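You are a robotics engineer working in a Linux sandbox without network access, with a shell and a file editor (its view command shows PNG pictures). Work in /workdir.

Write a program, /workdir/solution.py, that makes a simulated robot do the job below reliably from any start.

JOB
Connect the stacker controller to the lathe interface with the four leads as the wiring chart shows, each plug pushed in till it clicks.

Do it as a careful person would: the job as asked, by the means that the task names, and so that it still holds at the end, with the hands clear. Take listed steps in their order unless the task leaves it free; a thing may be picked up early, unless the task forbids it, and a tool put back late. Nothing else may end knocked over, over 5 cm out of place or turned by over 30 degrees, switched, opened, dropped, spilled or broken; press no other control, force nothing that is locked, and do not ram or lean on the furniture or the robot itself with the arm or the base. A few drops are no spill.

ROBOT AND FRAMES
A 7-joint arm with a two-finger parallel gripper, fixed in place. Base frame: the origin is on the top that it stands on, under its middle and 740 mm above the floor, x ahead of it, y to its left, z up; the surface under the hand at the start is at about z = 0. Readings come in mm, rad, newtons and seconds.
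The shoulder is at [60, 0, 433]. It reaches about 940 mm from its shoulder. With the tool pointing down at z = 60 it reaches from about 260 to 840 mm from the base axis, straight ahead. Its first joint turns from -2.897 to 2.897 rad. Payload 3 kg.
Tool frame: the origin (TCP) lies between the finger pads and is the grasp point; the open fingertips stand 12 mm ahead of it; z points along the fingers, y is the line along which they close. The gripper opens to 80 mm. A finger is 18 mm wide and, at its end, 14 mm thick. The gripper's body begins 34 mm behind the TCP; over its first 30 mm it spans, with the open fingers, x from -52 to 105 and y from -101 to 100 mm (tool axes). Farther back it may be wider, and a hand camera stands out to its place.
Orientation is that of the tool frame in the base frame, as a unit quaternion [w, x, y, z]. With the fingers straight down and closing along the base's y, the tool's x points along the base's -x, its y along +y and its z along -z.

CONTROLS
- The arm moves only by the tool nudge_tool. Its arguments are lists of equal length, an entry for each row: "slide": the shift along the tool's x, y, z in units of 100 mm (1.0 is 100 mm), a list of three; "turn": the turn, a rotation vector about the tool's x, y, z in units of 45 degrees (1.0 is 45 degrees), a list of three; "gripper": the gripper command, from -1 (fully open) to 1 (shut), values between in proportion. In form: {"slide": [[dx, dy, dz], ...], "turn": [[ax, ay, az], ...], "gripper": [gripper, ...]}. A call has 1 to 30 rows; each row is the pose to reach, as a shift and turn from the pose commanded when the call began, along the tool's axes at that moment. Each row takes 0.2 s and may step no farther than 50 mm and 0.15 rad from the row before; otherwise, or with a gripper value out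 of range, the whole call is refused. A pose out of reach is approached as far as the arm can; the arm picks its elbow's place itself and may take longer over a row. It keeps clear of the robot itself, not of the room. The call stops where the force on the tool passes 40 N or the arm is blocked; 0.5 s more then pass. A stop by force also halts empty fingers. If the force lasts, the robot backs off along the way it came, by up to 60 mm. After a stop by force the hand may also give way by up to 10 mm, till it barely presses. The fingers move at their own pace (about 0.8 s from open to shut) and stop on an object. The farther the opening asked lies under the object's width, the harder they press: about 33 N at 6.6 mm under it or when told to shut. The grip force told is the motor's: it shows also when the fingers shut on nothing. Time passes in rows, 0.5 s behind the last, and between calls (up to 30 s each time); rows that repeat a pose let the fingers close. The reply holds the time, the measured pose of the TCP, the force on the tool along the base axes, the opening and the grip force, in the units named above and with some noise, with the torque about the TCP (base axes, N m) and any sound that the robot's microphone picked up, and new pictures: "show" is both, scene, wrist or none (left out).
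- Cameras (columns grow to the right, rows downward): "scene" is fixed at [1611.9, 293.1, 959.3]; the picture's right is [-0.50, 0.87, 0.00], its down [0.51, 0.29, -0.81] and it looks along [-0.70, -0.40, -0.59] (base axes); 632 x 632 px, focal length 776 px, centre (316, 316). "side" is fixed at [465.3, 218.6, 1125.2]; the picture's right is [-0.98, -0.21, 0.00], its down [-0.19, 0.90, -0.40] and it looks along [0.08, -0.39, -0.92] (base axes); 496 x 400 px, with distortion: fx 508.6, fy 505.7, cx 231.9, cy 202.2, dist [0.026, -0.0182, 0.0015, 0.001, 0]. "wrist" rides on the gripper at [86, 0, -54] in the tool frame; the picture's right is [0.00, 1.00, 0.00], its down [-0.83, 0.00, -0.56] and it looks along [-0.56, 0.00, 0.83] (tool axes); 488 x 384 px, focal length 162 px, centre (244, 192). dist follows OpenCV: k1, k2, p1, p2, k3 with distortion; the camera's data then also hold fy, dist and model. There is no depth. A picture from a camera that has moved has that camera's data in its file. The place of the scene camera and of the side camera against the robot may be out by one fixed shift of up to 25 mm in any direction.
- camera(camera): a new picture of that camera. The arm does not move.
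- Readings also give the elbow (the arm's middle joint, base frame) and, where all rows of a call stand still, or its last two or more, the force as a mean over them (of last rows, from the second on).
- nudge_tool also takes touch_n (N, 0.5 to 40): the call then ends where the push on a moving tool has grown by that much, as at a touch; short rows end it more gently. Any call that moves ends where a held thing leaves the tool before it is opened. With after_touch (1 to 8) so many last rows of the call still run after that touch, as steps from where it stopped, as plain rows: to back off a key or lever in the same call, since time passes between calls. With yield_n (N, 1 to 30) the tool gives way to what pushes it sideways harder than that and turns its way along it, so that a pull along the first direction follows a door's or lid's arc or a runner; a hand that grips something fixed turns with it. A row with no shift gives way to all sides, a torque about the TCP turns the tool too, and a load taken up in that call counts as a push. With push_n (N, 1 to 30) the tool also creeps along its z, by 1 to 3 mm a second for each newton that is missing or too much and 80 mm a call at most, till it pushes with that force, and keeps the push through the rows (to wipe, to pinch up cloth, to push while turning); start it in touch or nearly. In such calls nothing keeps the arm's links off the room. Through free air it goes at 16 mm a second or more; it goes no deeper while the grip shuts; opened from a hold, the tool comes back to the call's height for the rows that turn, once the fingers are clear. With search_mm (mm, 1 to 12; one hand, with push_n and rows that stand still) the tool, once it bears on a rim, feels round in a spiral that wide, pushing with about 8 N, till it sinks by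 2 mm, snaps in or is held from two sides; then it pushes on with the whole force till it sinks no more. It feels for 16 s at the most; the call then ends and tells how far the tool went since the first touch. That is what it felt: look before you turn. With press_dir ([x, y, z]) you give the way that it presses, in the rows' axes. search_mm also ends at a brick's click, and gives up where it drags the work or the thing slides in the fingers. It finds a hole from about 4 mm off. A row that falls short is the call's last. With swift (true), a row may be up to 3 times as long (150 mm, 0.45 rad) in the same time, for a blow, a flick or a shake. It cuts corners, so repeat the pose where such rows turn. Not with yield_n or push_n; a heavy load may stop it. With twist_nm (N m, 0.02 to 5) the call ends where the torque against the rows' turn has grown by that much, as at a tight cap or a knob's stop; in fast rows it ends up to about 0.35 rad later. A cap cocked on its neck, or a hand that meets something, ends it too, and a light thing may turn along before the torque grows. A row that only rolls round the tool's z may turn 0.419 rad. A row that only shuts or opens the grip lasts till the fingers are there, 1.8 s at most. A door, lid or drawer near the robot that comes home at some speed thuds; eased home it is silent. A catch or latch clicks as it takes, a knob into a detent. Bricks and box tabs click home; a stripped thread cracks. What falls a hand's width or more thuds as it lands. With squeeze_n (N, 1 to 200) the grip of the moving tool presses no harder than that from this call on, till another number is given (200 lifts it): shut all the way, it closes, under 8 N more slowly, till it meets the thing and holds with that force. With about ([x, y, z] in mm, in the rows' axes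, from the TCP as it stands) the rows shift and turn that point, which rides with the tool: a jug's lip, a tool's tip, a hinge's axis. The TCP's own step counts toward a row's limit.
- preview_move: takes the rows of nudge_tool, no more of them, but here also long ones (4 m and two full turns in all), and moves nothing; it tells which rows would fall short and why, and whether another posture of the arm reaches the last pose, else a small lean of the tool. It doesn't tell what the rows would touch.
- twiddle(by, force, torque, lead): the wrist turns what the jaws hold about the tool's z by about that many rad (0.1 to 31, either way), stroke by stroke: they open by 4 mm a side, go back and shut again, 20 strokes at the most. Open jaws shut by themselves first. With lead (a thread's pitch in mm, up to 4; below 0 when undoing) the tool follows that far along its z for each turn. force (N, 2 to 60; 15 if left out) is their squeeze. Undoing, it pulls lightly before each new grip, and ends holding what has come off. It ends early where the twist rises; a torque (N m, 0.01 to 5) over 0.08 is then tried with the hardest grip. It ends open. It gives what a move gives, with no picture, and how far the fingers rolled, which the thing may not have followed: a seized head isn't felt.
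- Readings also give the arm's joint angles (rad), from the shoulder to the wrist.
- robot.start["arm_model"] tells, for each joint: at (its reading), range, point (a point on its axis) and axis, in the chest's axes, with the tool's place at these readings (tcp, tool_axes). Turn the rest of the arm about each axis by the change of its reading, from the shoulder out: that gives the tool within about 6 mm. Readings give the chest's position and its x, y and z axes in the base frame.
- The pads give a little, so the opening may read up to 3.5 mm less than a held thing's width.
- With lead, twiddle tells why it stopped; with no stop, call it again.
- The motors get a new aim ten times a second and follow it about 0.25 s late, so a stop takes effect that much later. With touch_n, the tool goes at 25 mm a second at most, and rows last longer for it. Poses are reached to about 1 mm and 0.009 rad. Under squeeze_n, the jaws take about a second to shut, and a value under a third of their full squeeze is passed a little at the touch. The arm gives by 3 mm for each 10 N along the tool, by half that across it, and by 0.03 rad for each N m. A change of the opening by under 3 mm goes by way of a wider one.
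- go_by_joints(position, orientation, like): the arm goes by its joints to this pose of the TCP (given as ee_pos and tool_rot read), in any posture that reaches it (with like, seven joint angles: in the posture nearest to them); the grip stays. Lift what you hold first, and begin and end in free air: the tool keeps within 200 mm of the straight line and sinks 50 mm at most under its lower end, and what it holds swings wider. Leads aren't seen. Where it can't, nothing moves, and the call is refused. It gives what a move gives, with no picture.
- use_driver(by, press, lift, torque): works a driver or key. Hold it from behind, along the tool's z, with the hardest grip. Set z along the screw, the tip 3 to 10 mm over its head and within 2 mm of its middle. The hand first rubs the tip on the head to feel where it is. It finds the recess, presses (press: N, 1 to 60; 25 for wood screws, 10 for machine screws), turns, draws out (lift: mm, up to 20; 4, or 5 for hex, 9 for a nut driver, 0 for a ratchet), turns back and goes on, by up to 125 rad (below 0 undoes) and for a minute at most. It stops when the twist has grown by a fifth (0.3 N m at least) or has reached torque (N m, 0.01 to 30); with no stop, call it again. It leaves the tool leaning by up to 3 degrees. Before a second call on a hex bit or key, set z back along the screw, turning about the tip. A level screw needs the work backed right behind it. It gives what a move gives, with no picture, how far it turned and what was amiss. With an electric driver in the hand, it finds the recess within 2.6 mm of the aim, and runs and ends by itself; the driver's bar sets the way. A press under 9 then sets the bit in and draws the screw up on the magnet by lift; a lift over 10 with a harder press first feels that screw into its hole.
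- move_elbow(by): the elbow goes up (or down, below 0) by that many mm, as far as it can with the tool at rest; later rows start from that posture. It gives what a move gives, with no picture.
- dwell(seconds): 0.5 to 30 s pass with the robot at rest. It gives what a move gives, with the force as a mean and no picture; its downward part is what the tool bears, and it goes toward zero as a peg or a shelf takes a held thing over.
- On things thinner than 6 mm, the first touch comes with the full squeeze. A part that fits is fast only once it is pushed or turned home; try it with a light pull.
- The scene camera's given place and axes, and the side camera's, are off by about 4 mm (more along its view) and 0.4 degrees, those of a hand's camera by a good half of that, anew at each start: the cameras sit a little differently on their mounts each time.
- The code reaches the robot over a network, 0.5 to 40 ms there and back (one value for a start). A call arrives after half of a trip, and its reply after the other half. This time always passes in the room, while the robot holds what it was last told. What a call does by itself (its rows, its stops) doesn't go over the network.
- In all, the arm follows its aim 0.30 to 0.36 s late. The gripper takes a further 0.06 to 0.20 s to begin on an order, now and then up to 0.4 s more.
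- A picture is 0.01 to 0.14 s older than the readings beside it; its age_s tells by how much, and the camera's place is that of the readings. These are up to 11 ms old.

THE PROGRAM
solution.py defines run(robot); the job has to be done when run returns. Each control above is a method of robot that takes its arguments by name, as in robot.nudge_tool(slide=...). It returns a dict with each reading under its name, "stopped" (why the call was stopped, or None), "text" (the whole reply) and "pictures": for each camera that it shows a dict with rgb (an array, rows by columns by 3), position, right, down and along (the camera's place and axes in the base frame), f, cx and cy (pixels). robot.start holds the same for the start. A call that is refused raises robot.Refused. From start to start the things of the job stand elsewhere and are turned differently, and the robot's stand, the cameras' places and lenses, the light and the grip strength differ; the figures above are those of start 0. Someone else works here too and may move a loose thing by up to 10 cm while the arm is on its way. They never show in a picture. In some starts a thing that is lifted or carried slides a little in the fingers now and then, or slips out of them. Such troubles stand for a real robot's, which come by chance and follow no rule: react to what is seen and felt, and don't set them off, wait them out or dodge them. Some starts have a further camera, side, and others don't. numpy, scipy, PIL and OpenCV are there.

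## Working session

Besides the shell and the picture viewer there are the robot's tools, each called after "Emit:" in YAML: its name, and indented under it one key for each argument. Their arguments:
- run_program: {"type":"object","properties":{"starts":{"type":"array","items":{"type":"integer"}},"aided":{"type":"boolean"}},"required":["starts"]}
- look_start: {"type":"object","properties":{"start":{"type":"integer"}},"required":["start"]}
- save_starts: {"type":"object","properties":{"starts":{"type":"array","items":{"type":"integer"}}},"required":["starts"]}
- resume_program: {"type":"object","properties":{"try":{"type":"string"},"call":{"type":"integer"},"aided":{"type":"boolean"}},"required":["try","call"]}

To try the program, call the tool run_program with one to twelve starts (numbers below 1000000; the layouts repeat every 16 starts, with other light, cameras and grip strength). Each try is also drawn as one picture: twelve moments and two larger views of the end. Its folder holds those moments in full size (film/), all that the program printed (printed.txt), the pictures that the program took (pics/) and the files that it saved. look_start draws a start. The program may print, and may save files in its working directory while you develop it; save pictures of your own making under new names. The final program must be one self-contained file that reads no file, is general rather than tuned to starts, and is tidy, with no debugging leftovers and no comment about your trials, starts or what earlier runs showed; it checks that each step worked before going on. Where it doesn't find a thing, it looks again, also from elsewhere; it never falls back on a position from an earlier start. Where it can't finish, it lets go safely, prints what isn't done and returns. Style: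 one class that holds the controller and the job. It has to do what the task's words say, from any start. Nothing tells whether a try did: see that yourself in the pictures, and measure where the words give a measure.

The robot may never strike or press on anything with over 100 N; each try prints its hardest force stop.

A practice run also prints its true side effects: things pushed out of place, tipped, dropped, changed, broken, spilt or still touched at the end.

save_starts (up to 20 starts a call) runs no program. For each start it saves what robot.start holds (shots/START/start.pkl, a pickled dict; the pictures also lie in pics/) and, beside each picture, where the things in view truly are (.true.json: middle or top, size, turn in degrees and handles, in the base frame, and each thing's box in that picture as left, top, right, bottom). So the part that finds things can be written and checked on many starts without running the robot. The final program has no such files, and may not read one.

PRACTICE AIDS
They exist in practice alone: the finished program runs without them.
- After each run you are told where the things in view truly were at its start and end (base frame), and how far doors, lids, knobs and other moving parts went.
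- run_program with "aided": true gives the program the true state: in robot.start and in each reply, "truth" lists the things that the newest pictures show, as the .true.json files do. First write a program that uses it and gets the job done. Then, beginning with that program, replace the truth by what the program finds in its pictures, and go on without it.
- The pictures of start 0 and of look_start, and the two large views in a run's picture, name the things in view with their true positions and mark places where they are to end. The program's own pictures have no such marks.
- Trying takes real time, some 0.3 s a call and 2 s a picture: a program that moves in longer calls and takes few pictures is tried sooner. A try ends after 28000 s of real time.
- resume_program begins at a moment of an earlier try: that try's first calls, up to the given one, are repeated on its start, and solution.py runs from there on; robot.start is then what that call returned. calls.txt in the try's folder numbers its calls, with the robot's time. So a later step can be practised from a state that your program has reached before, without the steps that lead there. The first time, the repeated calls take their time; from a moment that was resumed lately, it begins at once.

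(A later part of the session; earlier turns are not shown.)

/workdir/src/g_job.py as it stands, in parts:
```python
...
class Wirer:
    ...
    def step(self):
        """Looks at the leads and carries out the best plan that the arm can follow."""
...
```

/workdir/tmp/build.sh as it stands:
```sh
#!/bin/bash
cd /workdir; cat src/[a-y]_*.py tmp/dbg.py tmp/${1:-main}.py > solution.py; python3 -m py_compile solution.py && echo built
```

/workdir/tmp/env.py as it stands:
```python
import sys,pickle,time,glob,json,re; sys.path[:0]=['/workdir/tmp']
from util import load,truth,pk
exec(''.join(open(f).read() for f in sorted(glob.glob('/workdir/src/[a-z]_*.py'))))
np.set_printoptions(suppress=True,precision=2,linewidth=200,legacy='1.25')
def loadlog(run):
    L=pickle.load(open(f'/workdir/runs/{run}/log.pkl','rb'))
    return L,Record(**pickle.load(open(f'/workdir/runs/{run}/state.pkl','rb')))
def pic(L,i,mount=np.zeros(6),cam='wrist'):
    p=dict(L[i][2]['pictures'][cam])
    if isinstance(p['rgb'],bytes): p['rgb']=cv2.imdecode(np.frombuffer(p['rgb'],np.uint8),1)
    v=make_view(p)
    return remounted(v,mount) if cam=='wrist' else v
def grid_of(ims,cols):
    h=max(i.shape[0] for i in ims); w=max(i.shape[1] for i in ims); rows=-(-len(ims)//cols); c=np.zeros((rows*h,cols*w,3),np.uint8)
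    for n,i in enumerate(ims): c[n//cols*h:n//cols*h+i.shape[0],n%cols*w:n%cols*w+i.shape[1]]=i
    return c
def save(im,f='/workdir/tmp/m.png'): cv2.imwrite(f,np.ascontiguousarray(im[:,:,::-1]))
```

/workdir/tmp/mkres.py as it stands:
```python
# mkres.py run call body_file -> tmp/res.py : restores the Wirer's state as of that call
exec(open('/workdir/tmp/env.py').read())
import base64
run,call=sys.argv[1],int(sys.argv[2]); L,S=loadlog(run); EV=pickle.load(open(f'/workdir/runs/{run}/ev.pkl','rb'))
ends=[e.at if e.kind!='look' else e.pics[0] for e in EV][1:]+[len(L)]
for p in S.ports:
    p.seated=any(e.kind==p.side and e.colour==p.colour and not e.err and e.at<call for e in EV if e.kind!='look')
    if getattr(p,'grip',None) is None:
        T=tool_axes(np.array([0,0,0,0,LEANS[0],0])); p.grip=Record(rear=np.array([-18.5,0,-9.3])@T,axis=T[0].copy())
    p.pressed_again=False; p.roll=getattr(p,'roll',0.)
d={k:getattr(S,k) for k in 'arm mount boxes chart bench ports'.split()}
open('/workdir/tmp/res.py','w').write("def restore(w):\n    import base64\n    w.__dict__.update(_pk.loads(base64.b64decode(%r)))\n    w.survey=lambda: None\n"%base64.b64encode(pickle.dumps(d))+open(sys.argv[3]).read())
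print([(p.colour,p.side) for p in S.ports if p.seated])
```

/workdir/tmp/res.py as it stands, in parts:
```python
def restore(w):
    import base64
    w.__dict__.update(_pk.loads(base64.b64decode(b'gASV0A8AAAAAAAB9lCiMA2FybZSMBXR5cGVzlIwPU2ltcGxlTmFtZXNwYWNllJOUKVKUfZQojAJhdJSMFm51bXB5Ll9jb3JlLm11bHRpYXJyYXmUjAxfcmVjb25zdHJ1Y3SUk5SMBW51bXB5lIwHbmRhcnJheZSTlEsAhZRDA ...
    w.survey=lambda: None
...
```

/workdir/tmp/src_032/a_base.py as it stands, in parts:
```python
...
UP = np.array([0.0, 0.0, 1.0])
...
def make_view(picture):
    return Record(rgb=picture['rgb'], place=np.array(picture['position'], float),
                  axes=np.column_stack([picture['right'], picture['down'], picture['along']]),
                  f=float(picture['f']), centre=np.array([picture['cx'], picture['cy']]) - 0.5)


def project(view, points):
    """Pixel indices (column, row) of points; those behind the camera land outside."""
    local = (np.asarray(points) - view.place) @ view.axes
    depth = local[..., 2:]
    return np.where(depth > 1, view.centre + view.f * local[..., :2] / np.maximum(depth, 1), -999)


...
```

```bash
cd /workdir && cut -c1-200 runs/033_start56/log.txt | grep -v depth_in | head -60
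```

```text
> see_leads
   #1 nudge 11  t 1203.1 [579.6, -37.3, 215.1] F [-0.1, -0.3, 0.1] w 21.5 j [-0.5  0.4  0.5  2.2 -1.   0.9 -0.8]  
   #2 camera pic 2
   #3 nudge 8  t 1205.4 [420.8, -84.0, 215.1] F [0.7, -0.6, -0.1] w 21.5 j [-0.6 -0.   0.4  2.8 -1.   0.6 -0.8]  
   #4 camera pic 4
   #5 nudge 10  t 1208.8 [520.6, 164.3, 160.3] F [0.9, 0.7, -0.4] w 21.5 j [-0.2  0.5  0.6  2.2 -0.9  1.  -0.4]  
   #6 camera pic 6
= see_leads [{colour=green seated=[{colour=green side=lathe hole=[ 239.7 -349.4   50. ] facing=1.57 roll=0.00 seated=True pressed_again=False}] ends=[{rear=[516.8 107.2   7. ] axis=<66.1,0.0> seen=Fal
   #7 nudge 20  t 1214.5 [238.2, -329.5, 98.8] F [-0.3, -0.1, -0.1] w 21.5 j [-1.1  0.4  0.   2.5 -2.4  0.3 -0.3]  
@ PLAN 1 green lathe cost 290 [ 239.8 -329.3   59.8  270.2   25.     0. ] top 440
   #8 nudge 3  t 1215.8 [240.7, -329.2, 78.4] F [-0.6, -0.5, -0.2] w 21.5 j [-1.1  0.5  0.   2.5 -2.5  0.3 -0.2]  
   #9 nudge 2  t 1216.8 [239.6, -330.0, 79.5] F [0.0, 0.2, 1.0] w 21.5 j [-1.1  0.5  0.   2.5 -2.5  0.3 -0.2]  
   #10 nudge 2  t 1217.9 [239.1, -329.5, 80.6] F [0.6, -0.9, 0.0] w 21.5 j [-1.1  0.5  0.   2.5 -2.5  0.3 -0.2]  
   #11 nudge 7 {'touch_n': 4} t 1219.9 [240.7, -329.4, 59.8] F [-0.5, -1.0, -0.5] w 21.5 j [-1.1  0.6  0.   2.5 -2.5  0.4 -0.2]  
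   #12 nudge 3  t 1221.4 [240.3, -329.2, 59.8] F [-2.4, 1.7, -0.1] w 13.0 j [-1.1  0.6  0.   2.5 -2.5  0.4 -0.2]  
= push_force 0.68 (0.0s)
   #13 nudge 15  t 1225.0 [239.7, -304.5, 59.9] F [-0.2, -0.1, 0.6] w 13.0 j [-1.1  0.5  0.1  2.5 -2.5  0.4 -0.2] pop 
   #14 nudge 17 {'touch_n': 5.0} t 1243.8 [469.9, -59.9, 319.6] F [0.8, -0.3, -0.6] w 13.0 j [-0.4 -0.2  0.3  2.6 -0.5  0.8 -1.2]  
   #15 nudge 17 {'touch_n': 5.0} t 1263.1 [450.5, -72.7, 302.0] F [-0.6, 0.3, -0.6] w 13.0 j [-0.4 -0.2  0.4  2.7 -0.6  0.7 -1.2]  
   #16 nudge 16 {'touch_n': 5.0} t 1280.1 [238.7, -285.0, 61.2] F [-0.6, -0.1, 0.4] w 13.0 j [-1.1  0.5  0.1  2.6 -2.5  0.4 -0.1]  
   #17 camera pic 17
= fit_plug {rear=[ 238.5 -263.4   51.4] axis=<-90.0,0.1>} (0.0s)
  HELD tip [31.44, -0.12, -9.73] rear [-21.56, -0.07, -9.85]
> enter
   #18 nudge 4  t 1281.5 [239.9, -308.0, 59.9] F [0.2, 0.6, 0.2] w 13.0 j [-1.1  0.5  0.1  2.5 -2.5  0.4 -0.2]  
= push_force 0.60 (0.0s)
   #19 nudge 10 {'touch_n': 10} t 1284.2 [240.1, -321.3, 59.7] F [-2.5, 3.7, 1.3] w 13.0 j [-1.2  0.6  0.1  2.5 -2.5  0.4 -0.2]  
> push_home
= push_force 2.86 (0.0s)
= push_force 2.86 (0.0s)
   #20 nudge 10  t 1286.9 [239.9, -329.6, 60.2] F [-2.1, 17.0, 4.6] w 13.0 j [-1.2  0.6  0.   2.5 -2.5  0.3 -0.2] snap 
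= push_force 16.42 (0.0s)
= push_force 16.42 (0.0s)
   #21 nudge 6  t 1288.7 [239.7, -329.5, 60.0] F [2.3, 4.4, 0.2] w 13.0 j [-1.2  0.6  0.   2.5 -2.5  0.4 -0.2]  
= push_home True (0.0s)
   #22 nudge 3  t 1290.6 [239.8, -329.4, 60.0] F [-0.8, 0.4, 0.1] w 21.6 j [-1.2  0.6  0.   2.5 -2.5  0.4 -0.2]  
   #23 nudge 5  t 1292.2 [239.8, -323.1, 99.5] F [-1.1, 0.6, -0.5] w 21.6 j [-1.1  0.4  0.   2.6 -2.4  0.3 -0.3]  
   #24 nudge 9  t 1294.7 [320.0, -109.0, 112.8] F [-0.8, -0.4, 0.2] w 21.6 j [-0.7  0.3  0.3  2.8 -1.8  0.5 -0.2]  
> check_seats
   #25 nudge 8  t 1297.0 [298.4, -281.8, 134.1] F [-0.1, -0.7, 0.0] w 21.6 j [-1.   0.3  0.1  2.7 -2.1  0.4 -0.4]  
   #26 camera pic 26
= fit_plug {rear=[ 288.5 -306.8   50. ] axis=<-89.2,0.0>} (0.1s)
= gap_at 1.52 (0.1s)
= fit_plug {rear=[ 188.2 -307.5   50. ] axis=<-87.4,0.0>} (0.1s)
= gap_at 1.03 (0.1s)
= fit_plug {rear=[ 339.  -306.8   50. ] axis=<-89.3,0.0>} (0.1s)
= gap_at 1.42 (0.1s)
= fit_plug {rear=[ 238.8 -306.9   50. ] axis=<-89.6,0.0>} (0.1s)
= gap_at 1.53 (0.1s)
   #27 nudge 8  t 1299.7 [349.2, -108.6, 107.8] F [0.2, -0.6, -0.5] w 21.6 j [-0.6  0.3  0.3  2.8 -1.8  0.6 -0.2]  
   #28 nudge 9  t 1302.1 [533.9, -240.7, 136.3] F [-0.4, -0.5, 0.2] w 21.6 j [-0.7  0.5  0.3  2.2 -1.4  0.6 -0.8]  
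   #29 camera pic 29
= fit_plug {rear=[ 609.  -306.8   50. ] axis=<-89.6,0.0>} (0.1s)
= gap_at 1.44 (0.1s)
= fit_plug {rear=[ 558.6 -306.8   50. ] axis=<-90.0,0.0>} (0.1s)
= gap_at 1.54 (0.1s)
= fit_plug {rear=[ 509.6 -306.7   50. ] axis=<-91.2,0.0>} (0.1s)
= gap_at 1.73 (0.1s)
   #30 nudge 7  t 1304.4 [467.9, -108.6, 110.8] F [-0.3, -0.9, 0.9] w 21.6 j [-0.6  0.5  0.4  2.5 -1.5  0.7 -0.4]  
= check_seats True (0.7s)
```

View /workdir/runs/033_start56/film.png

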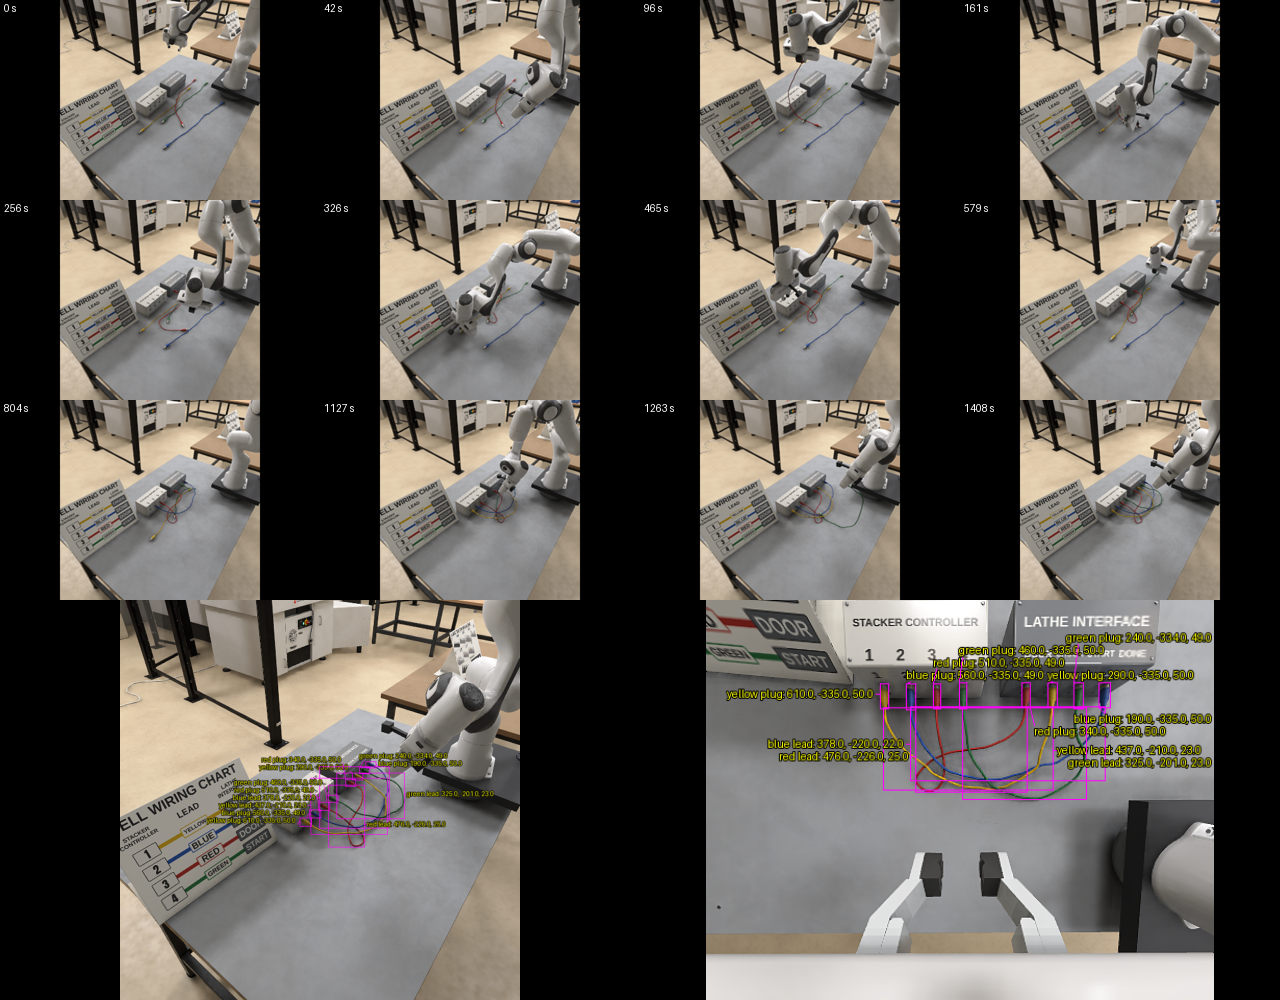

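```bash
cd /workdir && tmp/build.sh main && cp -r src tmp/src_034
```

```text
built
```

Emit:
run_program:
  starts: [62,63,64,65,66,67,68,69,70,71,72,73]

```text
start 62: the program ran to its end; ended at 722 s after 236 calls; force stops 0; side effects: none; picture: runs/034_start62/film.png
truly, at the start (base frame, mm): yellow lead middle [543.0, 201.0, 4.0]; yellow plug middle [696.0, 441.0, 7.0], turned -35.0 degrees; yellow plug middle [397.0, -42.0, 7.0], turned -35.0 degrees; blue lead middle [400.0, 271.0, 3.0]; blue plug middle [599.0, 475.0, 7.0], turned -43.0 degrees; blue plug middle [201.0, 68.0, 7.0], turned -43.0 degrees; red lead middle [523.0, 197.0, 3.0]; red plug middle [728.0, 390.0, 7.0], turned -44.0 degrees; red plug middle [343.0, -21.0, 7.0], turned -34.0 degrees; green lead middle [419.0, 127.0, 3.0]; green plug middle [606.0, 342.0, 7.0], turned -39.0 degrees; green plug middle [234.0, -88.0, 7.0], turned -40.0 degrees
truly, at the end (base frame, mm): yellow lead middle [498.0, 207.0, 21.0]; yellow plug middle [703.0, 230.0, 50.0], turned -109.0 degrees; yellow plug middle [476.0, 5.0, 49.0], turned -138.0 degrees; blue lead middle [472.0, 151.0, 26.0]; blue plug middle [667.0, 195.0, 50.0], turned 124.0 degrees; blue plug middle [406.0, -66.0, 50.0], turned -137.0 degrees; red lead middle [478.0, 210.0, 24.0]; red plug middle [633.0, 160.0, 50.0], turned -2.0 degrees; red plug middle [512.0, 40.0, 51.0], turned -42.0 degrees; green lead middle [436.0, 153.0, 26.0]; green plug middle [597.0, 124.0, 50.0], turned -108.0 degrees; green plug middle [442.0, -31.0, 50.0], turned -135.0 degrees
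All four leads are connected as the chart shows.
steps 9
real 921 calls 236

start 63: the program ran to its end; ended at 644 s after 216 calls; force stops 0; side effects: none; picture: runs/034_start63/film.png
truly, at the start (base frame, mm): yellow lead middle [470.0, 103.0, 3.0]; yellow plug middle [682.0, 294.0, 7.0], turned -48.0 degrees; yellow plug middle [257.0, -86.0, 7.0], turned -47.0 degrees; blue lead middle [505.0, 281.0, 6.0]; blue plug middle [729.0, 452.0, 7.0], turned 121.0 degrees; blue plug middle [261.0, 145.0, 7.0], turned -78.0 degrees; red lead middle [575.0, 216.0, 3.0]; red plug middle [788.0, 405.0, 7.0], turned -47.0 degrees; red plug middle [362.0, 27.0, 7.0], turned -45.0 degrees; green lead middle [397.0, 238.0, 3.0]; green plug middle [599.0, 437.0, 7.0], turned -49.0 degrees; green plug middle [186.0, 50.0, 7.0], turned -58.0 degrees
truly, at the end (base frame, mm): yellow lead middle [454.0, 227.0, 25.0]; yellow plug middle [667.0, 266.0, 50.0], turned -133.0 degrees; yellow plug middle [442.0, 39.0, 50.0], turned -166.0 degrees; blue lead middle [430.0, 188.0, 24.0]; blue plug middle [632.0, 230.0, 51.0], turned 117.0 degrees; blue plug middle [371.0, -31.0, 50.0], turned -135.0 degrees; red lead middle [430.0, 233.0, 20.0]; red plug middle [597.0, 195.0, 50.0], turned -172.0 degrees; red plug middle [476.0, 75.0, 49.0], turned -138.0 degrees; green lead middle [387.0, 183.0, 24.0]; green plug middle [562.0, 160.0, 50.0], turned 27.0 degrees; green plug middle [406.0, 4.0, 50.0], turned -92.0 degrees
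All four leads are connected as the chart shows.
steps 8
real 860 calls 216

start 64: the program ran to its end; ended at 589 s after 202 calls; force stops 0; side effects: none; picture: runs/034_start64/film.png
truly, at the start (base frame, mm): yellow lead middle [552.0, -181.0, 3.0]; yellow plug middle [830.0, -125.0, 7.0], turned -86.0 degrees; yellow plug middle [271.0, -225.0, 7.0], turned -80.0 degrees; blue lead middle [540.0, -150.0, 5.0]; blue plug middle [818.0, -208.0, 7.0], turned -95.0 degrees; blue plug middle [260.0, -97.0, 7.0], turned -96.0 degrees; red lead middle [399.0, -288.0, 3.0]; red plug middle [682.0, -309.0, 7.0], turned -93.0 degrees; red plug middle [115.0, -266.0, 7.0], turned -93.0 degrees; green lead middle [432.0, -138.0, 3.0]; green plug middle [712.0, -127.0, 7.0], turned -95.0 degrees; green plug middle [151.0, -136.0, 7.0], turned -101.0 degrees
truly, at the end (base frame, mm): yellow lead middle [483.0, -212.0, 22.0]; yellow plug middle [660.0, -335.0, 50.0], turned -41.0 degrees; yellow plug middle [340.0, -335.0, 50.0], turned 142.0 degrees; blue lead middle [437.0, -222.0, 25.0]; blue plug middle [610.0, -335.0, 50.0], turned -175.0 degrees; blue plug middle [240.0, -335.0, 50.0], turned 180.0 degrees; red lead middle [478.0, -189.0, 22.0]; red plug middle [560.0, -335.0, 50.0], turned 29.0 degrees; red plug middle [390.0, -334.0, 49.0], turned 76.0 degrees; green lead middle [403.0, -194.0, 25.0]; green plug middle [510.0, -335.0, 50.0], turned -17.0 degrees; green plug middle [290.0, -334.0, 49.0], turned 118.0 degrees
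All four leads are connected as the chart shows.
steps 8
real 787 calls 202

start 65: the program ran to its end; ended at 940 s after 331 calls; force stops 0; side effects: none; picture: runs/034_start65/film.png
truly, at the start (base frame, mm): yellow lead middle [337.0, 304.0, 3.0]; yellow plug middle [364.0, 586.0, 7.0], turned -4.0 degrees; yellow plug middle [311.0, 23.0, 7.0], turned 0.0 degrees; blue lead middle [197.0, 308.0, 4.0]; blue plug middle [164.0, 556.0, 7.0], turned 153.0 degrees; blue plug middle [266.0, 53.0, 7.0], turned -10.0 degrees; red lead middle [300.0, 409.0, 4.0]; red plug middle [268.0, 690.0, 7.0], turned 8.0 degrees; red plug middle [339.0, 128.0, 7.0], turned -2.0 degrees; green lead middle [202.0, 327.0, 3.0]; green plug middle [202.0, 611.0, 7.0], turned 0.0 degrees; green plug middle [192.0, 44.0, 7.0], turned -1.0 degrees
truly, at the end (base frame, mm): yellow lead middle [254.0, 452.0, 24.0]; yellow plug middle [385.0, 610.0, 50.0], turned -89.0 degrees; yellow plug middle [384.0, 290.0, 49.0], turned -164.0 degrees; blue lead middle [268.0, 375.0, 27.0]; blue plug middle [385.0, 560.0, 50.0], turned 90.0 degrees; blue plug middle [384.0, 190.0, 50.0], turned 90.0 degrees; red lead middle [254.0, 418.0, 27.0]; red plug middle [384.0, 510.0, 49.0], turned 90.0 degrees; red plug middle [385.0, 340.0, 50.0], turned -96.0 degrees; green lead middle [245.0, 353.0, 24.0]; green plug middle [385.0, 460.0, 50.0], turned 19.0 degrees; green plug middle [385.0, 240.0, 50.0], turned -161.0 degrees
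Trying again: the fingers landed on something.
Trying again: the red lead is not where it was seen.
Trying again: the fingers landed on something.
Trying again: the fingers landed on something.
Trying again: the lead slipped out of the fingers.
All four leads are connected as the chart shows.
steps 17
real 1086 calls 331

start 66: the program ran to its end; ended at 1208 s after 418 calls; force stops 0; side effects: none; picture: runs/034_start66/film.png
truly, at the start (base frame, mm): yellow lead middle [401.0, -244.0, 3.0]; yellow plug middle [686.0, -233.0, 7.0], turned -86.0 degrees; yellow plug middle [117.0, -255.0, 7.0], turned -86.0 degrees; blue lead middle [361.0, -168.0, 3.0]; blue plug middle [644.0, -153.0, 7.0], turned -78.0 degrees; blue plug middle [78.0, -165.0, 7.0], turned -89.0 degrees; red lead middle [342.0, -344.0, 3.0]; red plug middle [626.0, -356.0, 7.0], turned -92.0 degrees; red plug middle [57.0, -331.0, 7.0], turned -91.0 degrees; green lead middle [385.0, -205.0, 7.0]; green plug middle [650.0, -114.0, 7.0], turned 116.0 degrees; green plug middle [108.0, -212.0, 7.0], turned -104.0 degrees
truly, at the end (base frame, mm): yellow lead middle [398.0, -257.0, 22.0]; yellow plug middle [560.0, -385.0, 50.0], turned -125.0 degrees; yellow plug middle [240.0, -385.0, 50.0], turned 180.0 degrees; blue lead middle [339.0, -272.0, 30.0]; blue plug middle [510.0, -385.0, 50.0], turned 1.0 degrees; blue plug middle [141.0, -384.0, 49.0], turned 49.0 degrees; red lead middle [379.0, -239.0, 23.0]; red plug middle [460.0, -385.0, 50.0], turned 180.0 degrees; red plug middle [290.0, -385.0, 50.0], turned 44.0 degrees; green lead middle [298.0, -245.0, 24.0]; green plug middle [410.0, -384.0, 51.0], turned -147.0 degrees; green plug middle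 [190.0, -384.0, 51.0], turned 57.0 degrees
Trying again: there is no room for the fingers at the green lead.
All four leads are connected as the chart shows.
steps 20
real 1448 calls 418

start 67: the program ran to its end; ended at 762 s after 285 calls; force stops 0; side effects: none; picture: runs/034_start67/film.png
truly, at the start (base frame, mm): yellow lead middle [455.0, -315.0, 3.0]; yellow plug middle [739.0, -304.0, 7.0], turned -87.0 degrees; yellow plug middle [171.0, -326.0, 7.0], turned -86.0 degrees; blue lead middle [515.0, -64.0, 3.0]; blue plug middle [799.0, -54.0, 7.0], turned -87.0 degrees; blue plug middle [230.0, -74.0, 7.0], turned -87.0 degrees; red lead middle [322.0, -304.0, 3.0]; red plug middle [606.0, -292.0, 7.0], turned -87.0 degrees; red plug middle [37.0, -316.0, 7.0], turned -86.0 degrees; green lead middle [449.0, -153.0, 3.0]; green plug middle [732.0, -122.0, 7.0], turned -82.0 degrees; green plug middle [166.0, -185.0, 7.0], turned -83.0 degrees
truly, at the end (base frame, mm): yellow lead middle [448.0, -207.0, 22.0]; yellow plug middle [610.0, -335.0, 50.0], turned -45.0 degrees; yellow plug middle [290.0, -335.0, 50.0], turned 41.0 degrees; blue lead middle [379.0, -218.0, 29.0]; blue plug middle [560.0, -335.0, 50.0], turned 15.0 degrees; blue plug middle [190.0, -335.0, 50.0], turned 164.0 degrees; red lead middle [422.0, -190.0, 20.0]; red plug middle [510.0, -335.0, 50.0], turned -180.0 degrees; red plug middle [340.0, -334.0, 49.0], turned 110.0 degrees; green lead middle [361.0, -193.0, 27.0]; green plug middle [459.0, -334.0, 51.0], turned 100.0 degrees; green plug middle [240.0, -335.0, 50.0], turned 180.0 degrees
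Trying again: the red plug is not where it was seen.
Trying again: the red plug is not where it was seen.
Trying again: the fingers landed on something.
All four leads are connected as the chart shows.
steps 13
real 925 calls 285

start 68: the program ran to its end; ended at 1882 s after 558 calls; force stops 0; side effects: none; picture: runs/034_start68/film.png
truly, at the start (base frame, mm): yellow lead middle [434.0, -309.0, 4.0]; yellow plug middle [712.0, -327.0, 7.0], turned -83.0 degrees; yellow plug middle [155.0, -275.0, 7.0], turned -88.0 degrees; blue lead middle [405.0, -129.0, 3.0]; blue plug middle [689.0, -108.0, 7.0], turned -85.0 degrees; blue plug middle [121.0, -150.0, 7.0], turned -85.0 degrees; red lead middle [408.0, -286.0, 3.0]; red plug middle [683.0, -247.0, 7.0], turned -92.0 degrees; red plug middle [135.0, -332.0, 7.0], turned -94.0 degrees; green lead middle [283.0, -181.0, 3.0]; green plug middle [562.0, -127.0, 7.0], turned -66.0 degrees; green plug middle [4.0, -236.0, 7.0], turned -78.0 degrees
truly, at the end (base frame, mm): yellow lead middle [394.0, -259.0, 18.0]; yellow plug middle [560.0, -385.0, 49.0], turned -50.0 degrees; yellow plug middle [240.0, -385.0, 50.0], turned 41.0 degrees; blue lead middle [342.0, -273.0, 26.0]; blue plug middle [510.0, -385.0, 50.0], turned -102.0 degrees; blue plug middle [140.0, -384.0, 50.0], turned 178.0 degrees; red lead middle [373.0, -240.0, 19.0]; red plug middle [460.0, -384.0, 50.0], turned 17.0 degrees; red plug middle [290.0, -385.0, 50.0], turned 180.0 degrees; green lead middle [331.0, -219.0, 16.0]; green plug middle [517.0, -302.0, 23.0], turned 75.0 degrees; green plug middle [190.0, -384.0, 50.0], turned 0.0 degrees
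Trying again: the fingers landed on something.
Not done: the green lead at the stacker.
steps 20
real 2230 calls 558

start 69: the program ran to its end; ended at 805 s after 300 calls; force stops 0; side effects: none; picture: runs/034_start69/film.png
truly, at the start (base frame, mm): yellow lead middle [350.0, -206.0, 3.0]; yellow plug middle [634.0, -190.0, 7.0], turned -86.0 degrees; yellow plug middle [66.0, -221.0, 7.0], turned -85.0 degrees; blue lead middle [572.0, -9.0, 3.0]; blue plug middle [855.0, 20.0, 7.0], turned -83.0 degrees; blue plug middle [289.0, -39.0, 7.0], turned -83.0 degrees; red lead middle [552.0, -238.0, 3.0]; red plug middle [836.0, -234.0, 7.0], turned -88.0 degrees; red plug middle [267.0, -242.0, 7.0], turned -88.0 degrees; green lead middle [554.0, -109.0, 3.0]; green plug middle [837.0, -82.0, 7.0], turned -83.0 degrees; green plug middle [270.0, -137.0, 7.0], turned -83.0 degrees
truly, at the end (base frame, mm): yellow lead middle [501.0, -157.0, 23.0]; yellow plug middle [660.0, -285.0, 50.0], turned -85.0 degrees; yellow plug middle [340.0, -285.0, 50.0], turned -170.0 degrees; blue lead middle [424.0, -168.0, 29.0]; blue plug middle [610.0, -285.0, 50.0], turned -158.0 degrees; blue plug middle [240.0, -285.0, 50.0], turned 39.0 degrees; red lead middle [463.0, -144.0, 22.0]; red plug middle [560.0, -285.0, 50.0], turned -168.0 degrees; red plug middle [390.0, -284.0, 49.0], turned 141.0 degrees; green lead middle [394.0, -161.0, 22.0]; green plug middle [510.0, -285.0, 50.0], turned -120.0 degrees; green plug middle [290.0, -285.0, 50.0], turned 56.0 degrees
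Trying again: the fingers landed on something.
Trying again: the yellow plug did not click.
All four leads are connected as the chart shows.
steps 13
real 1064 calls 300

start 70: the program ran to its end; ended at 580 s after 218 calls; force stops 0; side effects: none; picture: runs/034_start70/film.png
truly, at the start (base frame, mm): yellow lead middle [569.0, -138.0, 3.0]; yellow plug middle [842.0, -194.0, 7.0], turned -95.0 degrees; yellow plug middle [294.0, -98.0, 7.0], turned -84.0 degrees; blue lead middle [458.0, 39.0, 3.0]; blue plug middle [743.0, 41.0, 7.0], turned -89.0 degrees; blue plug middle [174.0, 37.0, 7.0], turned -89.0 degrees; red lead middle [415.0, -152.0, 4.0]; red plug middle [698.0, -123.0, 7.0], turned -93.0 degrees; red plug middle [131.0, -171.0, 7.0], turned -82.0 degrees; green lead middle [472.0, -49.0, 3.0]; green plug middle [756.0, -56.0, 7.0], turned -90.0 degrees; green plug middle [187.0, -44.0, 7.0], turned -90.0 degrees
truly, at the end (base frame, mm): yellow lead middle [513.0, -109.0, 24.0]; yellow plug middle [660.0, -235.0, 50.0], turned -157.0 degrees; yellow plug middle [340.0, -235.0, 50.0], turned 179.0 degrees; blue lead middle [429.0, -118.0, 28.0]; blue plug middle [610.0, -235.0, 50.0], turned -84.0 degrees; blue plug middle [240.0, -235.0, 50.0], turned 159.0 degrees; red lead middle [514.0, -107.0, 24.0]; red plug middle [560.0, -235.0, 50.0], turned -3.0 degrees; red plug middle [390.0, -235.0, 50.0], turned 180.0 degrees; green lead middle [404.0, -95.0, 24.0]; green plug middle [510.0, -235.0, 50.0], turned -74.0 degrees; green plug middle [290.0, -235.0, 50.0], turned 108.0 degrees
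All four leads are connected as the chart shows.
steps 9
real 763 calls 218

start 71: the program ran to its end; ended at 793 s after 270 calls; force stops 0; side effects: none; picture: runs/034_start71/film.png
truly, at the start (base frame, mm): yellow lead middle [444.0, -225.0, 3.0]; yellow plug middle [729.0, -221.0, 7.0], turned -88.0 degrees; yellow plug middle [160.0, -228.0, 7.0], turned -88.0 degrees; blue lead middle [525.0, 11.0, 3.0]; blue plug middle [805.0, -37.0, 7.0], turned -99.0 degrees; blue plug middle [244.0, 59.0, 7.0], turned -99.0 degrees; red lead middle [508.0, -106.0, 3.0]; red plug middle [792.0, -120.0, 7.0], turned -92.0 degrees; red plug middle [224.0, -91.0, 7.0], turned -92.0 degrees; green lead middle [336.0, -144.0, 3.0]; green plug middle [621.0, -133.0, 7.0], turned -86.0 degrees; green plug middle [52.0, -156.0, 7.0], turned -87.0 degrees
truly, at the end (base frame, mm): yellow lead middle [452.0, -107.0, 19.0]; yellow plug middle [610.0, -235.0, 50.0], turned -150.0 degrees; yellow plug middle [290.0, -234.0, 49.0], turned 177.0 degrees; blue lead middle [378.0, -120.0, 23.0]; blue plug middle [560.0, -235.0, 50.0], turned -22.0 degrees; blue plug middle [190.0, -234.0, 50.0], turned 5.0 degrees; red lead middle [437.0, -90.0, 23.0]; red plug middle [510.0, -235.0, 50.0], turned -37.0 degrees; red plug middle [340.0, -235.0, 50.0], turned 46.0 degrees; green lead middle [310.0, -118.0, 37.0]; green plug middle [460.0, -235.0, 50.0], turned 180.0 degrees; green plug middle [240.0, -235.0, 50.0], turned -180.0 degrees
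All four leads are connected as the chart shows.
steps 10
real 948 calls 270

start 72: the program ran to its end; ended at 937 s after 322 calls; force stops 0; side effects: none; picture: runs/034_start72/film.png
truly, at the start (base frame, mm): yellow lead middle [472.0, -287.0, 3.0]; yellow plug middle [756.0, -300.0, 7.0], turned -93.0 degrees; yellow plug middle [189.0, -290.0, 7.0], turned -89.0 degrees; blue lead middle [472.0, -58.0, 3.0]; blue plug middle [752.0, -112.0, 7.0], turned -100.0 degrees; blue plug middle [193.0, -4.0, 7.0], turned -100.0 degrees; red lead middle [327.0, -278.0, 5.0]; red plug middle [552.0, -130.0, 7.0], turned -42.0 degrees; red plug middle [52.0, -314.0, 7.0], turned -88.0 degrees; green lead middle [318.0, -225.0, 3.0]; green plug middle [602.0, -241.0, 7.0], turned -92.0 degrees; green plug middle [34.0, -211.0, 7.0], turned -92.0 degrees
truly, at the end (base frame, mm): yellow lead middle [449.0, -207.0, 21.0]; yellow plug middle [610.0, -334.0, 50.0], turned -177.0 degrees; yellow plug middle [290.0, -334.0, 50.0], turned 26.0 degrees; blue lead middle [382.0, -218.0, 28.0]; blue plug middle [560.0, -334.0, 50.0], turned -71.0 degrees; blue plug middle [190.0, -334.0, 50.0], turned 59.0 degrees; red lead middle [408.0, -200.0, 24.0]; red plug middle [510.0, -334.0, 50.0], turned 170.0 degrees; red plug middle [340.0, -334.0, 50.0], turned -180.0 degrees; green lead middle [366.0, -197.0, 23.0]; green plug middle [460.0, -334.0, 50.0], turned 7.0 degrees; green plug middle [240.0, -334.0, 49.0], turned 55.0 degrees
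Trying again: the fingers landed on something.
Trying again: the lead slipped out of the fingers.
All four leads are connected as the chart shows.
steps 13
real 1116 calls 322

start 73: the program ran to its end; ended at 760 s after 288 calls; force stops 0; side effects: none; picture: runs/034_start73/film.png
truly, at the start (base frame, mm): yellow lead middle [470.0, -247.0, 4.0]; yellow plug middle [749.0, -295.0, 7.0], turned -91.0 degrees; yellow plug middle [191.0, -207.0, 7.0], turned -88.0 degrees; blue lead middle [492.0, -105.0, 3.0]; blue plug middle [776.0, -95.0, 7.0], turned -87.0 degrees; blue plug middle [207.0, -116.0, 7.0], turned -87.0 degrees; red lead middle [500.0, -201.0, 4.0]; red plug middle [782.0, -182.0, 7.0], turned -81.0 degrees; red plug middle [233.0, -152.0, 7.0], turned 179.0 degrees; green lead middle [371.0, -249.0, 5.0]; green plug middle [643.0, -176.0, 8.0], turned -155.0 degrees; green plug middle [89.0, -260.0, 7.0], turned -94.0 degrees
truly, at the end (base frame, mm): yellow lead middle [464.0, -212.0, 27.0]; yellow plug middle [610.0, -334.0, 50.0], turned -60.0 degrees; yellow plug middle [290.0, -334.0, 50.0], turned 180.0 degrees; blue lead middle [371.0, -219.0, 30.0]; blue plug middle [559.0, -333.0, 50.0], turned -51.0 degrees; blue plug middle [190.0, -334.0, 50.0], turned 154.0 degrees; red lead middle [435.0, -189.0, 26.0]; red plug middle [510.0, -334.0, 50.0], turned -55.0 degrees; red plug middle [340.0, -334.0, 50.0], turned -179.0 degrees; green lead middle [350.0, -198.0, 20.0]; green plug middle [460.0, -334.0, 50.0], turned -75.0 degrees; green plug middle [240.0, -334.0, 50.0], turned 168.0 degrees
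Trying again: the lead caught on something.
All four leads are connected as the chart shows.
steps 11
real 1034 calls 288
```

```bash
cd /workdir && grep -E '^@|^!|pop|gap_at' runs/034_start68/log.txt | cut -c1-130 | awk '/gap_at/{printf "%s ", $3; next}{print}'; echo; echo; grep -E '^@|^!|pop|snap|gap_at' runs/034_start73/log.txt | cut -c1-150 | awk '/gap_at/{printf "%s ", $3; next}{print}'; python3 tmp/maps.py 034_start68
```

```text
@ PLAN 1 green shift cost 121 [ 401.8 -158.1   13.   197.     0.     0. ] top 78
@ PLAN 3 yellow lathe cost 113 [ 157.3 -276.8   15.7  187.5   25.     0. ] top 119
@ PLAN 5 yellow stacker cost 7 [ 703.3 -329.1   15.7  352.5   25.     0. ] top 119
@ PLAN 7 red stacker cost 180 [ 677.3 -247.2   15.7  360.    25.     0. ] top 260
@ PLAN 9 red lathe cost 7 [ 399.  -236.3   15.7  232.5   25.     0. ] top 119
@ PLAN 11 blue stacker cost 267 [ 685.4 -109.4   15.7  367.5   25.     0. ] top 260
@ PLAN 13 blue lathe cost 103 [ 321.3 -120.6   15.7  202.5   25.     0. ] top 110
@ PLAN 15 green lathe cost 305 [ 237.3 -195.2   16.   165.    35.     0. ] top 440
@ PLAN 17 green sweep cost 226 [ 577.4 -325.4   15.6   89.9  -24.     0. ] top 16
! take the fingers landed on something
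! plan the fingers landed on something
@ PLAN 19 green lathe cost 291 [ 190.  -377.1   60.2  269.9   34.8    0. ] top 440
   #208 nudge 15  t 636.1 [190.4, -352.4, 59.2] F [0.6, -0.4, 0.1] w 13.6 j [-1.   0.6 -0.1  2.5 -2.8  0.5  0.1] pop 
0.63 0.57 0.36 0.59 3.55 0.98 1.49 0.19 0.39 0.31 0.21 1.58 0.98 1.15 @ PLAN 21 green lathe cost 291 [ 190.  -377.4   60.2  269.9   34.8    0. ] top 440
   #257 nudge 15  t 780.5 [190.2, -353.2, 60.1] F [-0.4, -0.7, -0.3] w 13.3 j [-1.   0.6 -0.1  2.5 -2.8  0.5  0.1] pop 
0.37 0.46 0.43 0.66 1.37 0.71 0.81 @ PLAN 23 green lathe cost 291 [ 190.  -378.    60.2  269.9   34.8    0. ] top 440
   #289 nudge 15  t 892.7 [190.5, -354.3, 59.7] F [0.2, 0.8, -0.6] w 13.5 j [-1.   0.6 -0.2  2.5 -2.8  0.5  0.1] pop 
1.01 0.56 0.95 0.93 1.24 0.94 0.95 @ PLAN 25 green lathe cost 291 [ 189.9 -378.7   60.2  269.9   34.8    0. ] top 440
   #319 nudge 15  t 1002.4 [189.9, -355.2, 60.3] F [0.0, 0.3, 0.8] w 13.6 j [-1.   0.6 -0.1  2.5 -2.8  0.5  0.1] pop 
0.20 0.42 0.23 0.59 1.71 0.85 1.19 @ PLAN 27 green lathe cost 291 [ 189.9 -379.8   60.2  269.9   34.8    0. ] top 440
   #352 nudge 15  t 1115.6 [190.3, -356.8, 61.2] F [-0.1, 0.4, -0.1] w 13.4 j [-1.   0.6 -0.1  2.5 -2.8  0.5  0.1] pop 
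0.33 0.52 0.34 0.47 1.32 0.99 1.03 @ PLAN 29 green lathe cost 291 [ 189.9 -380.4   60.2  269.9   34.8    0. ] top 440
   #384 nudge 15  t 1228.2 [189.7, -356.0, 60.2] F [0.5, -0.3, 0.3] w 13.4 j [-1.   0.6 -0.2  2.5 -2.8  0.5  0.1] pop 
0.80 0.92 0.66 1.24 1.68 1.05 1.28 @ PLAN 31 green lathe cost 291 [ 189.9 -380.    60.2  269.9   34.8    0. ] top 440
   #415 nudge 15  t 1340.6 [189.7, -356.1, 59.6] F [0.2, -0.3, 0.0] w 12.7 j [-1.   0.6 -0.2  2.5 -2.8  0.5  0.1] pop 
0.57 0.78 0.99 0.46 1.40 0.86 1.08 @ PLAN 33 green lathe cost 291 [ 189.9 -380.9   60.2  269.9   34.8    0. ] top 440
   #446 nudge 15  t 1453.3 [190.1, -357.2, 59.7] F [-0.3, 0.2, 0.8] w 13.2 j [-1.   0.6 -0.1  2.5 -2.7  0.5  0.1] pop 
0.41 0.40 0.42 0.19 0.96 1.01 1.24 @ PLAN 35 green lathe cost 291 [ 189.9 -381.6   60.2  269.9   34.8    0. ] top 440
   #479 nudge 15  t 1569.0 [190.3, -357.2, 59.6] F [-0.1, -0.4, -0.2] w 12.9 j [-1.   0.6 -0.1  2.5 -2.8  0.5  0.1] pop 
1.07 0.73 0.65 1.13 1.51 1.12 1.43 @ PLAN 37 green lathe cost 291 [ 189.8 -381.9   60.2  269.9   34.8    0. ] top 440
   #509 nudge 15  t 1681.2 [190.4, -358.4, 60.2] F [0.1, 0.6, -0.1] w 13.1 j [-1.   0.6 -0.1  2.5 -2.8  0.5  0.1] pop 
0.75 0.96 0.88 1.04 1.12 0.99 0.94 @ PLAN 39 green lathe cost 291 [ 189.8 -382.5   60.2  269.9   34.8    0. ] top 440
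   #539 nudge 15  t 1792.5 [189.8, -357.7, 58.9] F [0.6, -0.9, -0.4] w 13.0 j [-1.   0.6 -0.1  2.5 -2.8  0.5  0.1] pop 
0.90 0.92 0.82 0.72 1.10 0.83 1.13 

@ PLAN 1 green shift cost 106 [  95.6 -260.6   13.   172.5    0.     0. ] top 78
@ PLAN 3 yellow stacker cost 127 [ 747.7 -296.    15.7  352.5   25.     0. ] top 119
   #52 nudge 10  t 126.2 [610.2, -326.3, 60.2] F [-5.5, 17.7, 1.7] w 12.8 j [-0.6  0.9  0.   1.8 -1.1  0.5 -1.1] snap 
@ PLAN 5 yellow lathe cost 96 [ 239.6 -192.5   15.7  172.5   25.     0. ] top 119
   #79 nudge 11  t 187.7 [290.2, -327.0, 63.6] F [-1.9, 20.8, 2.8] w 12.5 j [-0.7  0.6 -0.2  2.4 -2.4  0.2 -0.1] snap 
@ PLAN 7 green lathe cost 153 [  53.6 -260.8   15.7  165.    25.     0. ] top 110
   #103 nudge 10  t 242.6 [239.8, -327.2, 59.9] F [0.7, 19.6, 2.4] w 12.8 j [-0.8  0.6 -0.2  2.4 -2.7  0.3  0.1] snap 
@ PLAN 9 green stacker cost 104 [ 601.6 -172.3   15.7  367.5   25.     0. ] top 119
   #129 nudge 10  t 305.0 [460.3, -327.6, 62.8] F [-5.8, 16.9, 4.5] w 12.5 j [-0.8  0.7  0.1  2.2 -1.6  0.4 -0.8] snap 
@ PLAN 11 blue stacker cost 257 [773.6 -94.1  15.7 360.   25.    0. ] top 260
   #153 nudge 3 {'push_n': 9, 'search_mm': 5, 'press_dir': [0.9057806700515297, -0.0003601027503926484, 0.4237466791457014]} t 392.5 [560.0, -326.6, 6
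@ PLAN 13 blue lathe cost 10 [361.3 -67.7  15.7 217.5  25.    0. ] top 110
   #178 nudge 11  t 451.3 [190.1, -327.3, 59.8] F [-2.1, 20.2, 2.7] w 12.8 j [-1.2  0.5 -0.   2.5 -2.7  0.3 -0. ] snap 
@ PLAN 15 red stacker cost 266 [ 769.6 -184.1   15.7  360.    25.     0. ] top 260
   #203 nudge 10  t 538.1 [509.9, -327.2, 59.9] F [-5.0, 20.7, 3.7] w 12.6 j [-0.7  0.8  0.1  2.  -1.4  0.4 -0.9] snap 
@ PLAN 17 red lathe cost 97 [ 397.6 -166.2   15.7  187.5   25.     0. ] top 119
! plan the lead caught on something
0.96 0.65 1.03 0.75 1.82 0.46 -0.10 @ PLAN 19 red shift cost 119 [ 523.7 -114.8   13.   209.     0.     0. ] top 78
@ PLAN 21 red lathe cost 98 [ 419.3 -139.6   15.7  225.    25.     0. ] top 119
   #277 nudge 8  t 734.5 [339.8, -324.5, 60.1] F [-0.9, 11.7, 1.5] w 12.6 j [-0.9  0.6  0.   2.4 -2.1  0.3 -0.4] snap 
0.85 0.81 0.66 1.13 1.23 2.23 1.06 0.89 
```

View /workdir/tmp/m.png

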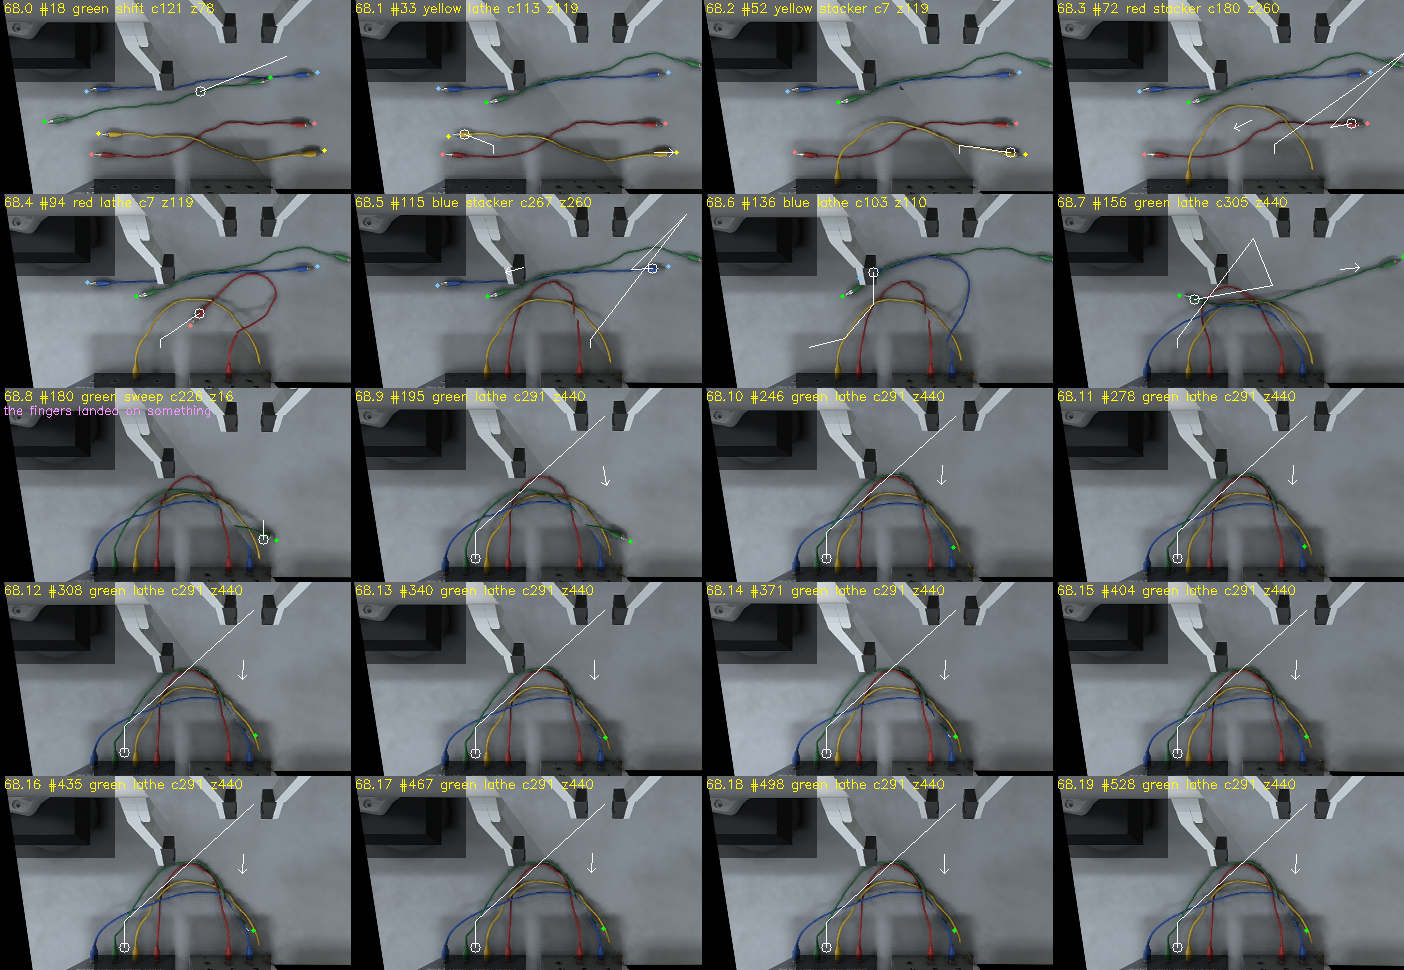

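```bash
cd /workdir && grep -n -B12 '@ PLAN 19' runs/034_start68/log.txt | cut -c1-120 | head -8; cat > tmp/body.py <<'E'
def main(w):
    restore(w)
    of=Wirer.carry; shots=[]
    def carry(s, rows):
        for part in np.array_split(rows, 10):
            of(s, part); p=s.robot.camera(camera='scene')['pictures']['scene']; v=make_view(p)
            c=project(v, s.bench.middle+200*s.bench.out+150*UP).astype(int)
            im=cv2.getRectSubPix(p['rgb'],(240,260),tuple(map(float,c))); shots.append(cv2.resize(im,None,fx=1.25,fy=1.25))
    Wirer.carry=carry
    w.step()
    cv2.imwrite('steps.png',np.vstack([np.hstack(shots[:5]),np.hstack(shots[5:10])])[:,:,::-1])
E
python3 tmp/mkres.py 034_start68 193 tmp/body.py && tmp/build.sh res; sed -n '/#152 /,/#154 /p' runs/034_start73/log.txt | cut -c1-330;  sed -n '/#153 /,/#158 /p' runs/034_start73/log.txt | cut -c1-230 | tail -n +2
```

```text
350-> see_leads
351-   #193 nudge 17  t 601.9 [551.1, -200.9, 154.9] F [0.7, -0.4, 0.2] w 21.9 j [-0.6  0.5  0.2  2.2 -0.3  0.5 -0.2]  
352-   #194 nudge 17  t 606.0 [530.4, -91.1, 215.6] F [1.2, 0.6, 0.8] w 21.9 j [-0.5  0.2  0.4  2.4 -1.   0.7 -0.9]  
353-   #195 camera pic 195
354-   #196 nudge 9  t 608.5 [355.5, -223.0, 215.0] F [-0.3, -0.3, 0.7] w 21.9 j [-0.7 -0.   0.1  2.8 -1.4  0.4 -0.9]  
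355-   #197 camera pic 197
356-   #198 nudge 9  t 611.8 [569.5, -238.4, 159.6] F [-0.3, 0.2, 0.2] w 21.9 j [-0.6  0.5  0.2  2.2 -1.2  0.6 -0.9]  
357-   #199 camera pic 199
[('yellow', 'stacker'), ('yellow', 'lathe'), ('blue', 'stacker'), ('blue', 'lathe'), ('red', 'stacker'), ('red', 'lathe'), ('green', 'lathe')]
built
   #152 nudge 10 {'touch_n': 10} t 382.6 [559.9, -317.6, 59.8] F [-0.9, -0.3, 0.1] w 12.9 j [-0.7  0.8  0.2  1.9 -1.4  0.5 -0.9]  stopped in row 8: the force on the tool changed by as much as was aske
= depth_in 1.44 (0.0s)
= depth_in 1.44 (0.0s)
   #153 nudge 3 {'push_n': 9, 'search_mm': 5, 'press_dir': [0.9057806700515297, -0.0003601027503926484, 0.4237466791457014]} t 392.5 [560.0, -326.6, 60.1] F [0.0, 1.8, 0.0] w 12.9 j [-0.7  0.8  0.2  1.9 -1.3  0.5 -1. ] snap stopped in row 3: it sank and bears again, or is held from two sides; 
= depth_in 10.34 (0.0s)
> push_home
= depth_in 10.34 (0.0s)
= push_force 7.17 (0.0s)
= push_force 7.17 (0.0s)
   #154 nudge 6  t 394.4 [560.1, -327.7, 60.3] F [-2.1, 10.9, 1.5] w 12.9 j [-0.7  0.8  0.2  1.9 -1.3  0.5 -1. ]  
= depth_in 10.34 (0.0s)
> push_home
= depth_in 10.34 (0.0s)
= push_force 7.17 (0.0s)
= push_force 7.17 (0.0s)
   #154 nudge 6  t 394.4 [560.1, -327.7, 60.3] F [-2.1, 10.9, 1.5] w 12.9 j [-0.7  0.8  0.2  1.9 -1.3  0.5 -1. ]  
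= depth_in 11.41 (0.0s)
= push_force 11.10 (0.0s)
= push_force 11.10 (0.0s)
   #155 nudge 7  t 396.5 [560.2, -327.8, 60.4] F [-8.2, 26.4, 4.7] w 12.9 j [-0.8  0.8  0.2  1.9 -1.3  0.5 -1. ]  
= push_force 26.62 (0.0s)
= push_force 26.62 (0.0s)
   #156 nudge 8  t 398.8 [560.0, -327.7, 60.2] F [4.2, 3.5, -2.8] w 12.9 j [-0.7  0.8  0.2  1.9 -1.3  0.5 -1. ]  
= depth_in 11.43 (0.0s)
= push_home True (0.0s)
   #157 nudge 3  t 400.8 [560.0, -327.7, 60.2] F [0.6, 0.6, 0.5] w 21.8 j [-0.7  0.8  0.2  1.9 -1.3  0.5 -1. ]  
   #158 nudge 5  t 402.4 [558.6, -322.0, 101.1] F [0.4, 0.6, -0.3] w 21.8 j [-0.8  0.7  0.2  2.  -1.3  0.5 -1. ]  
```

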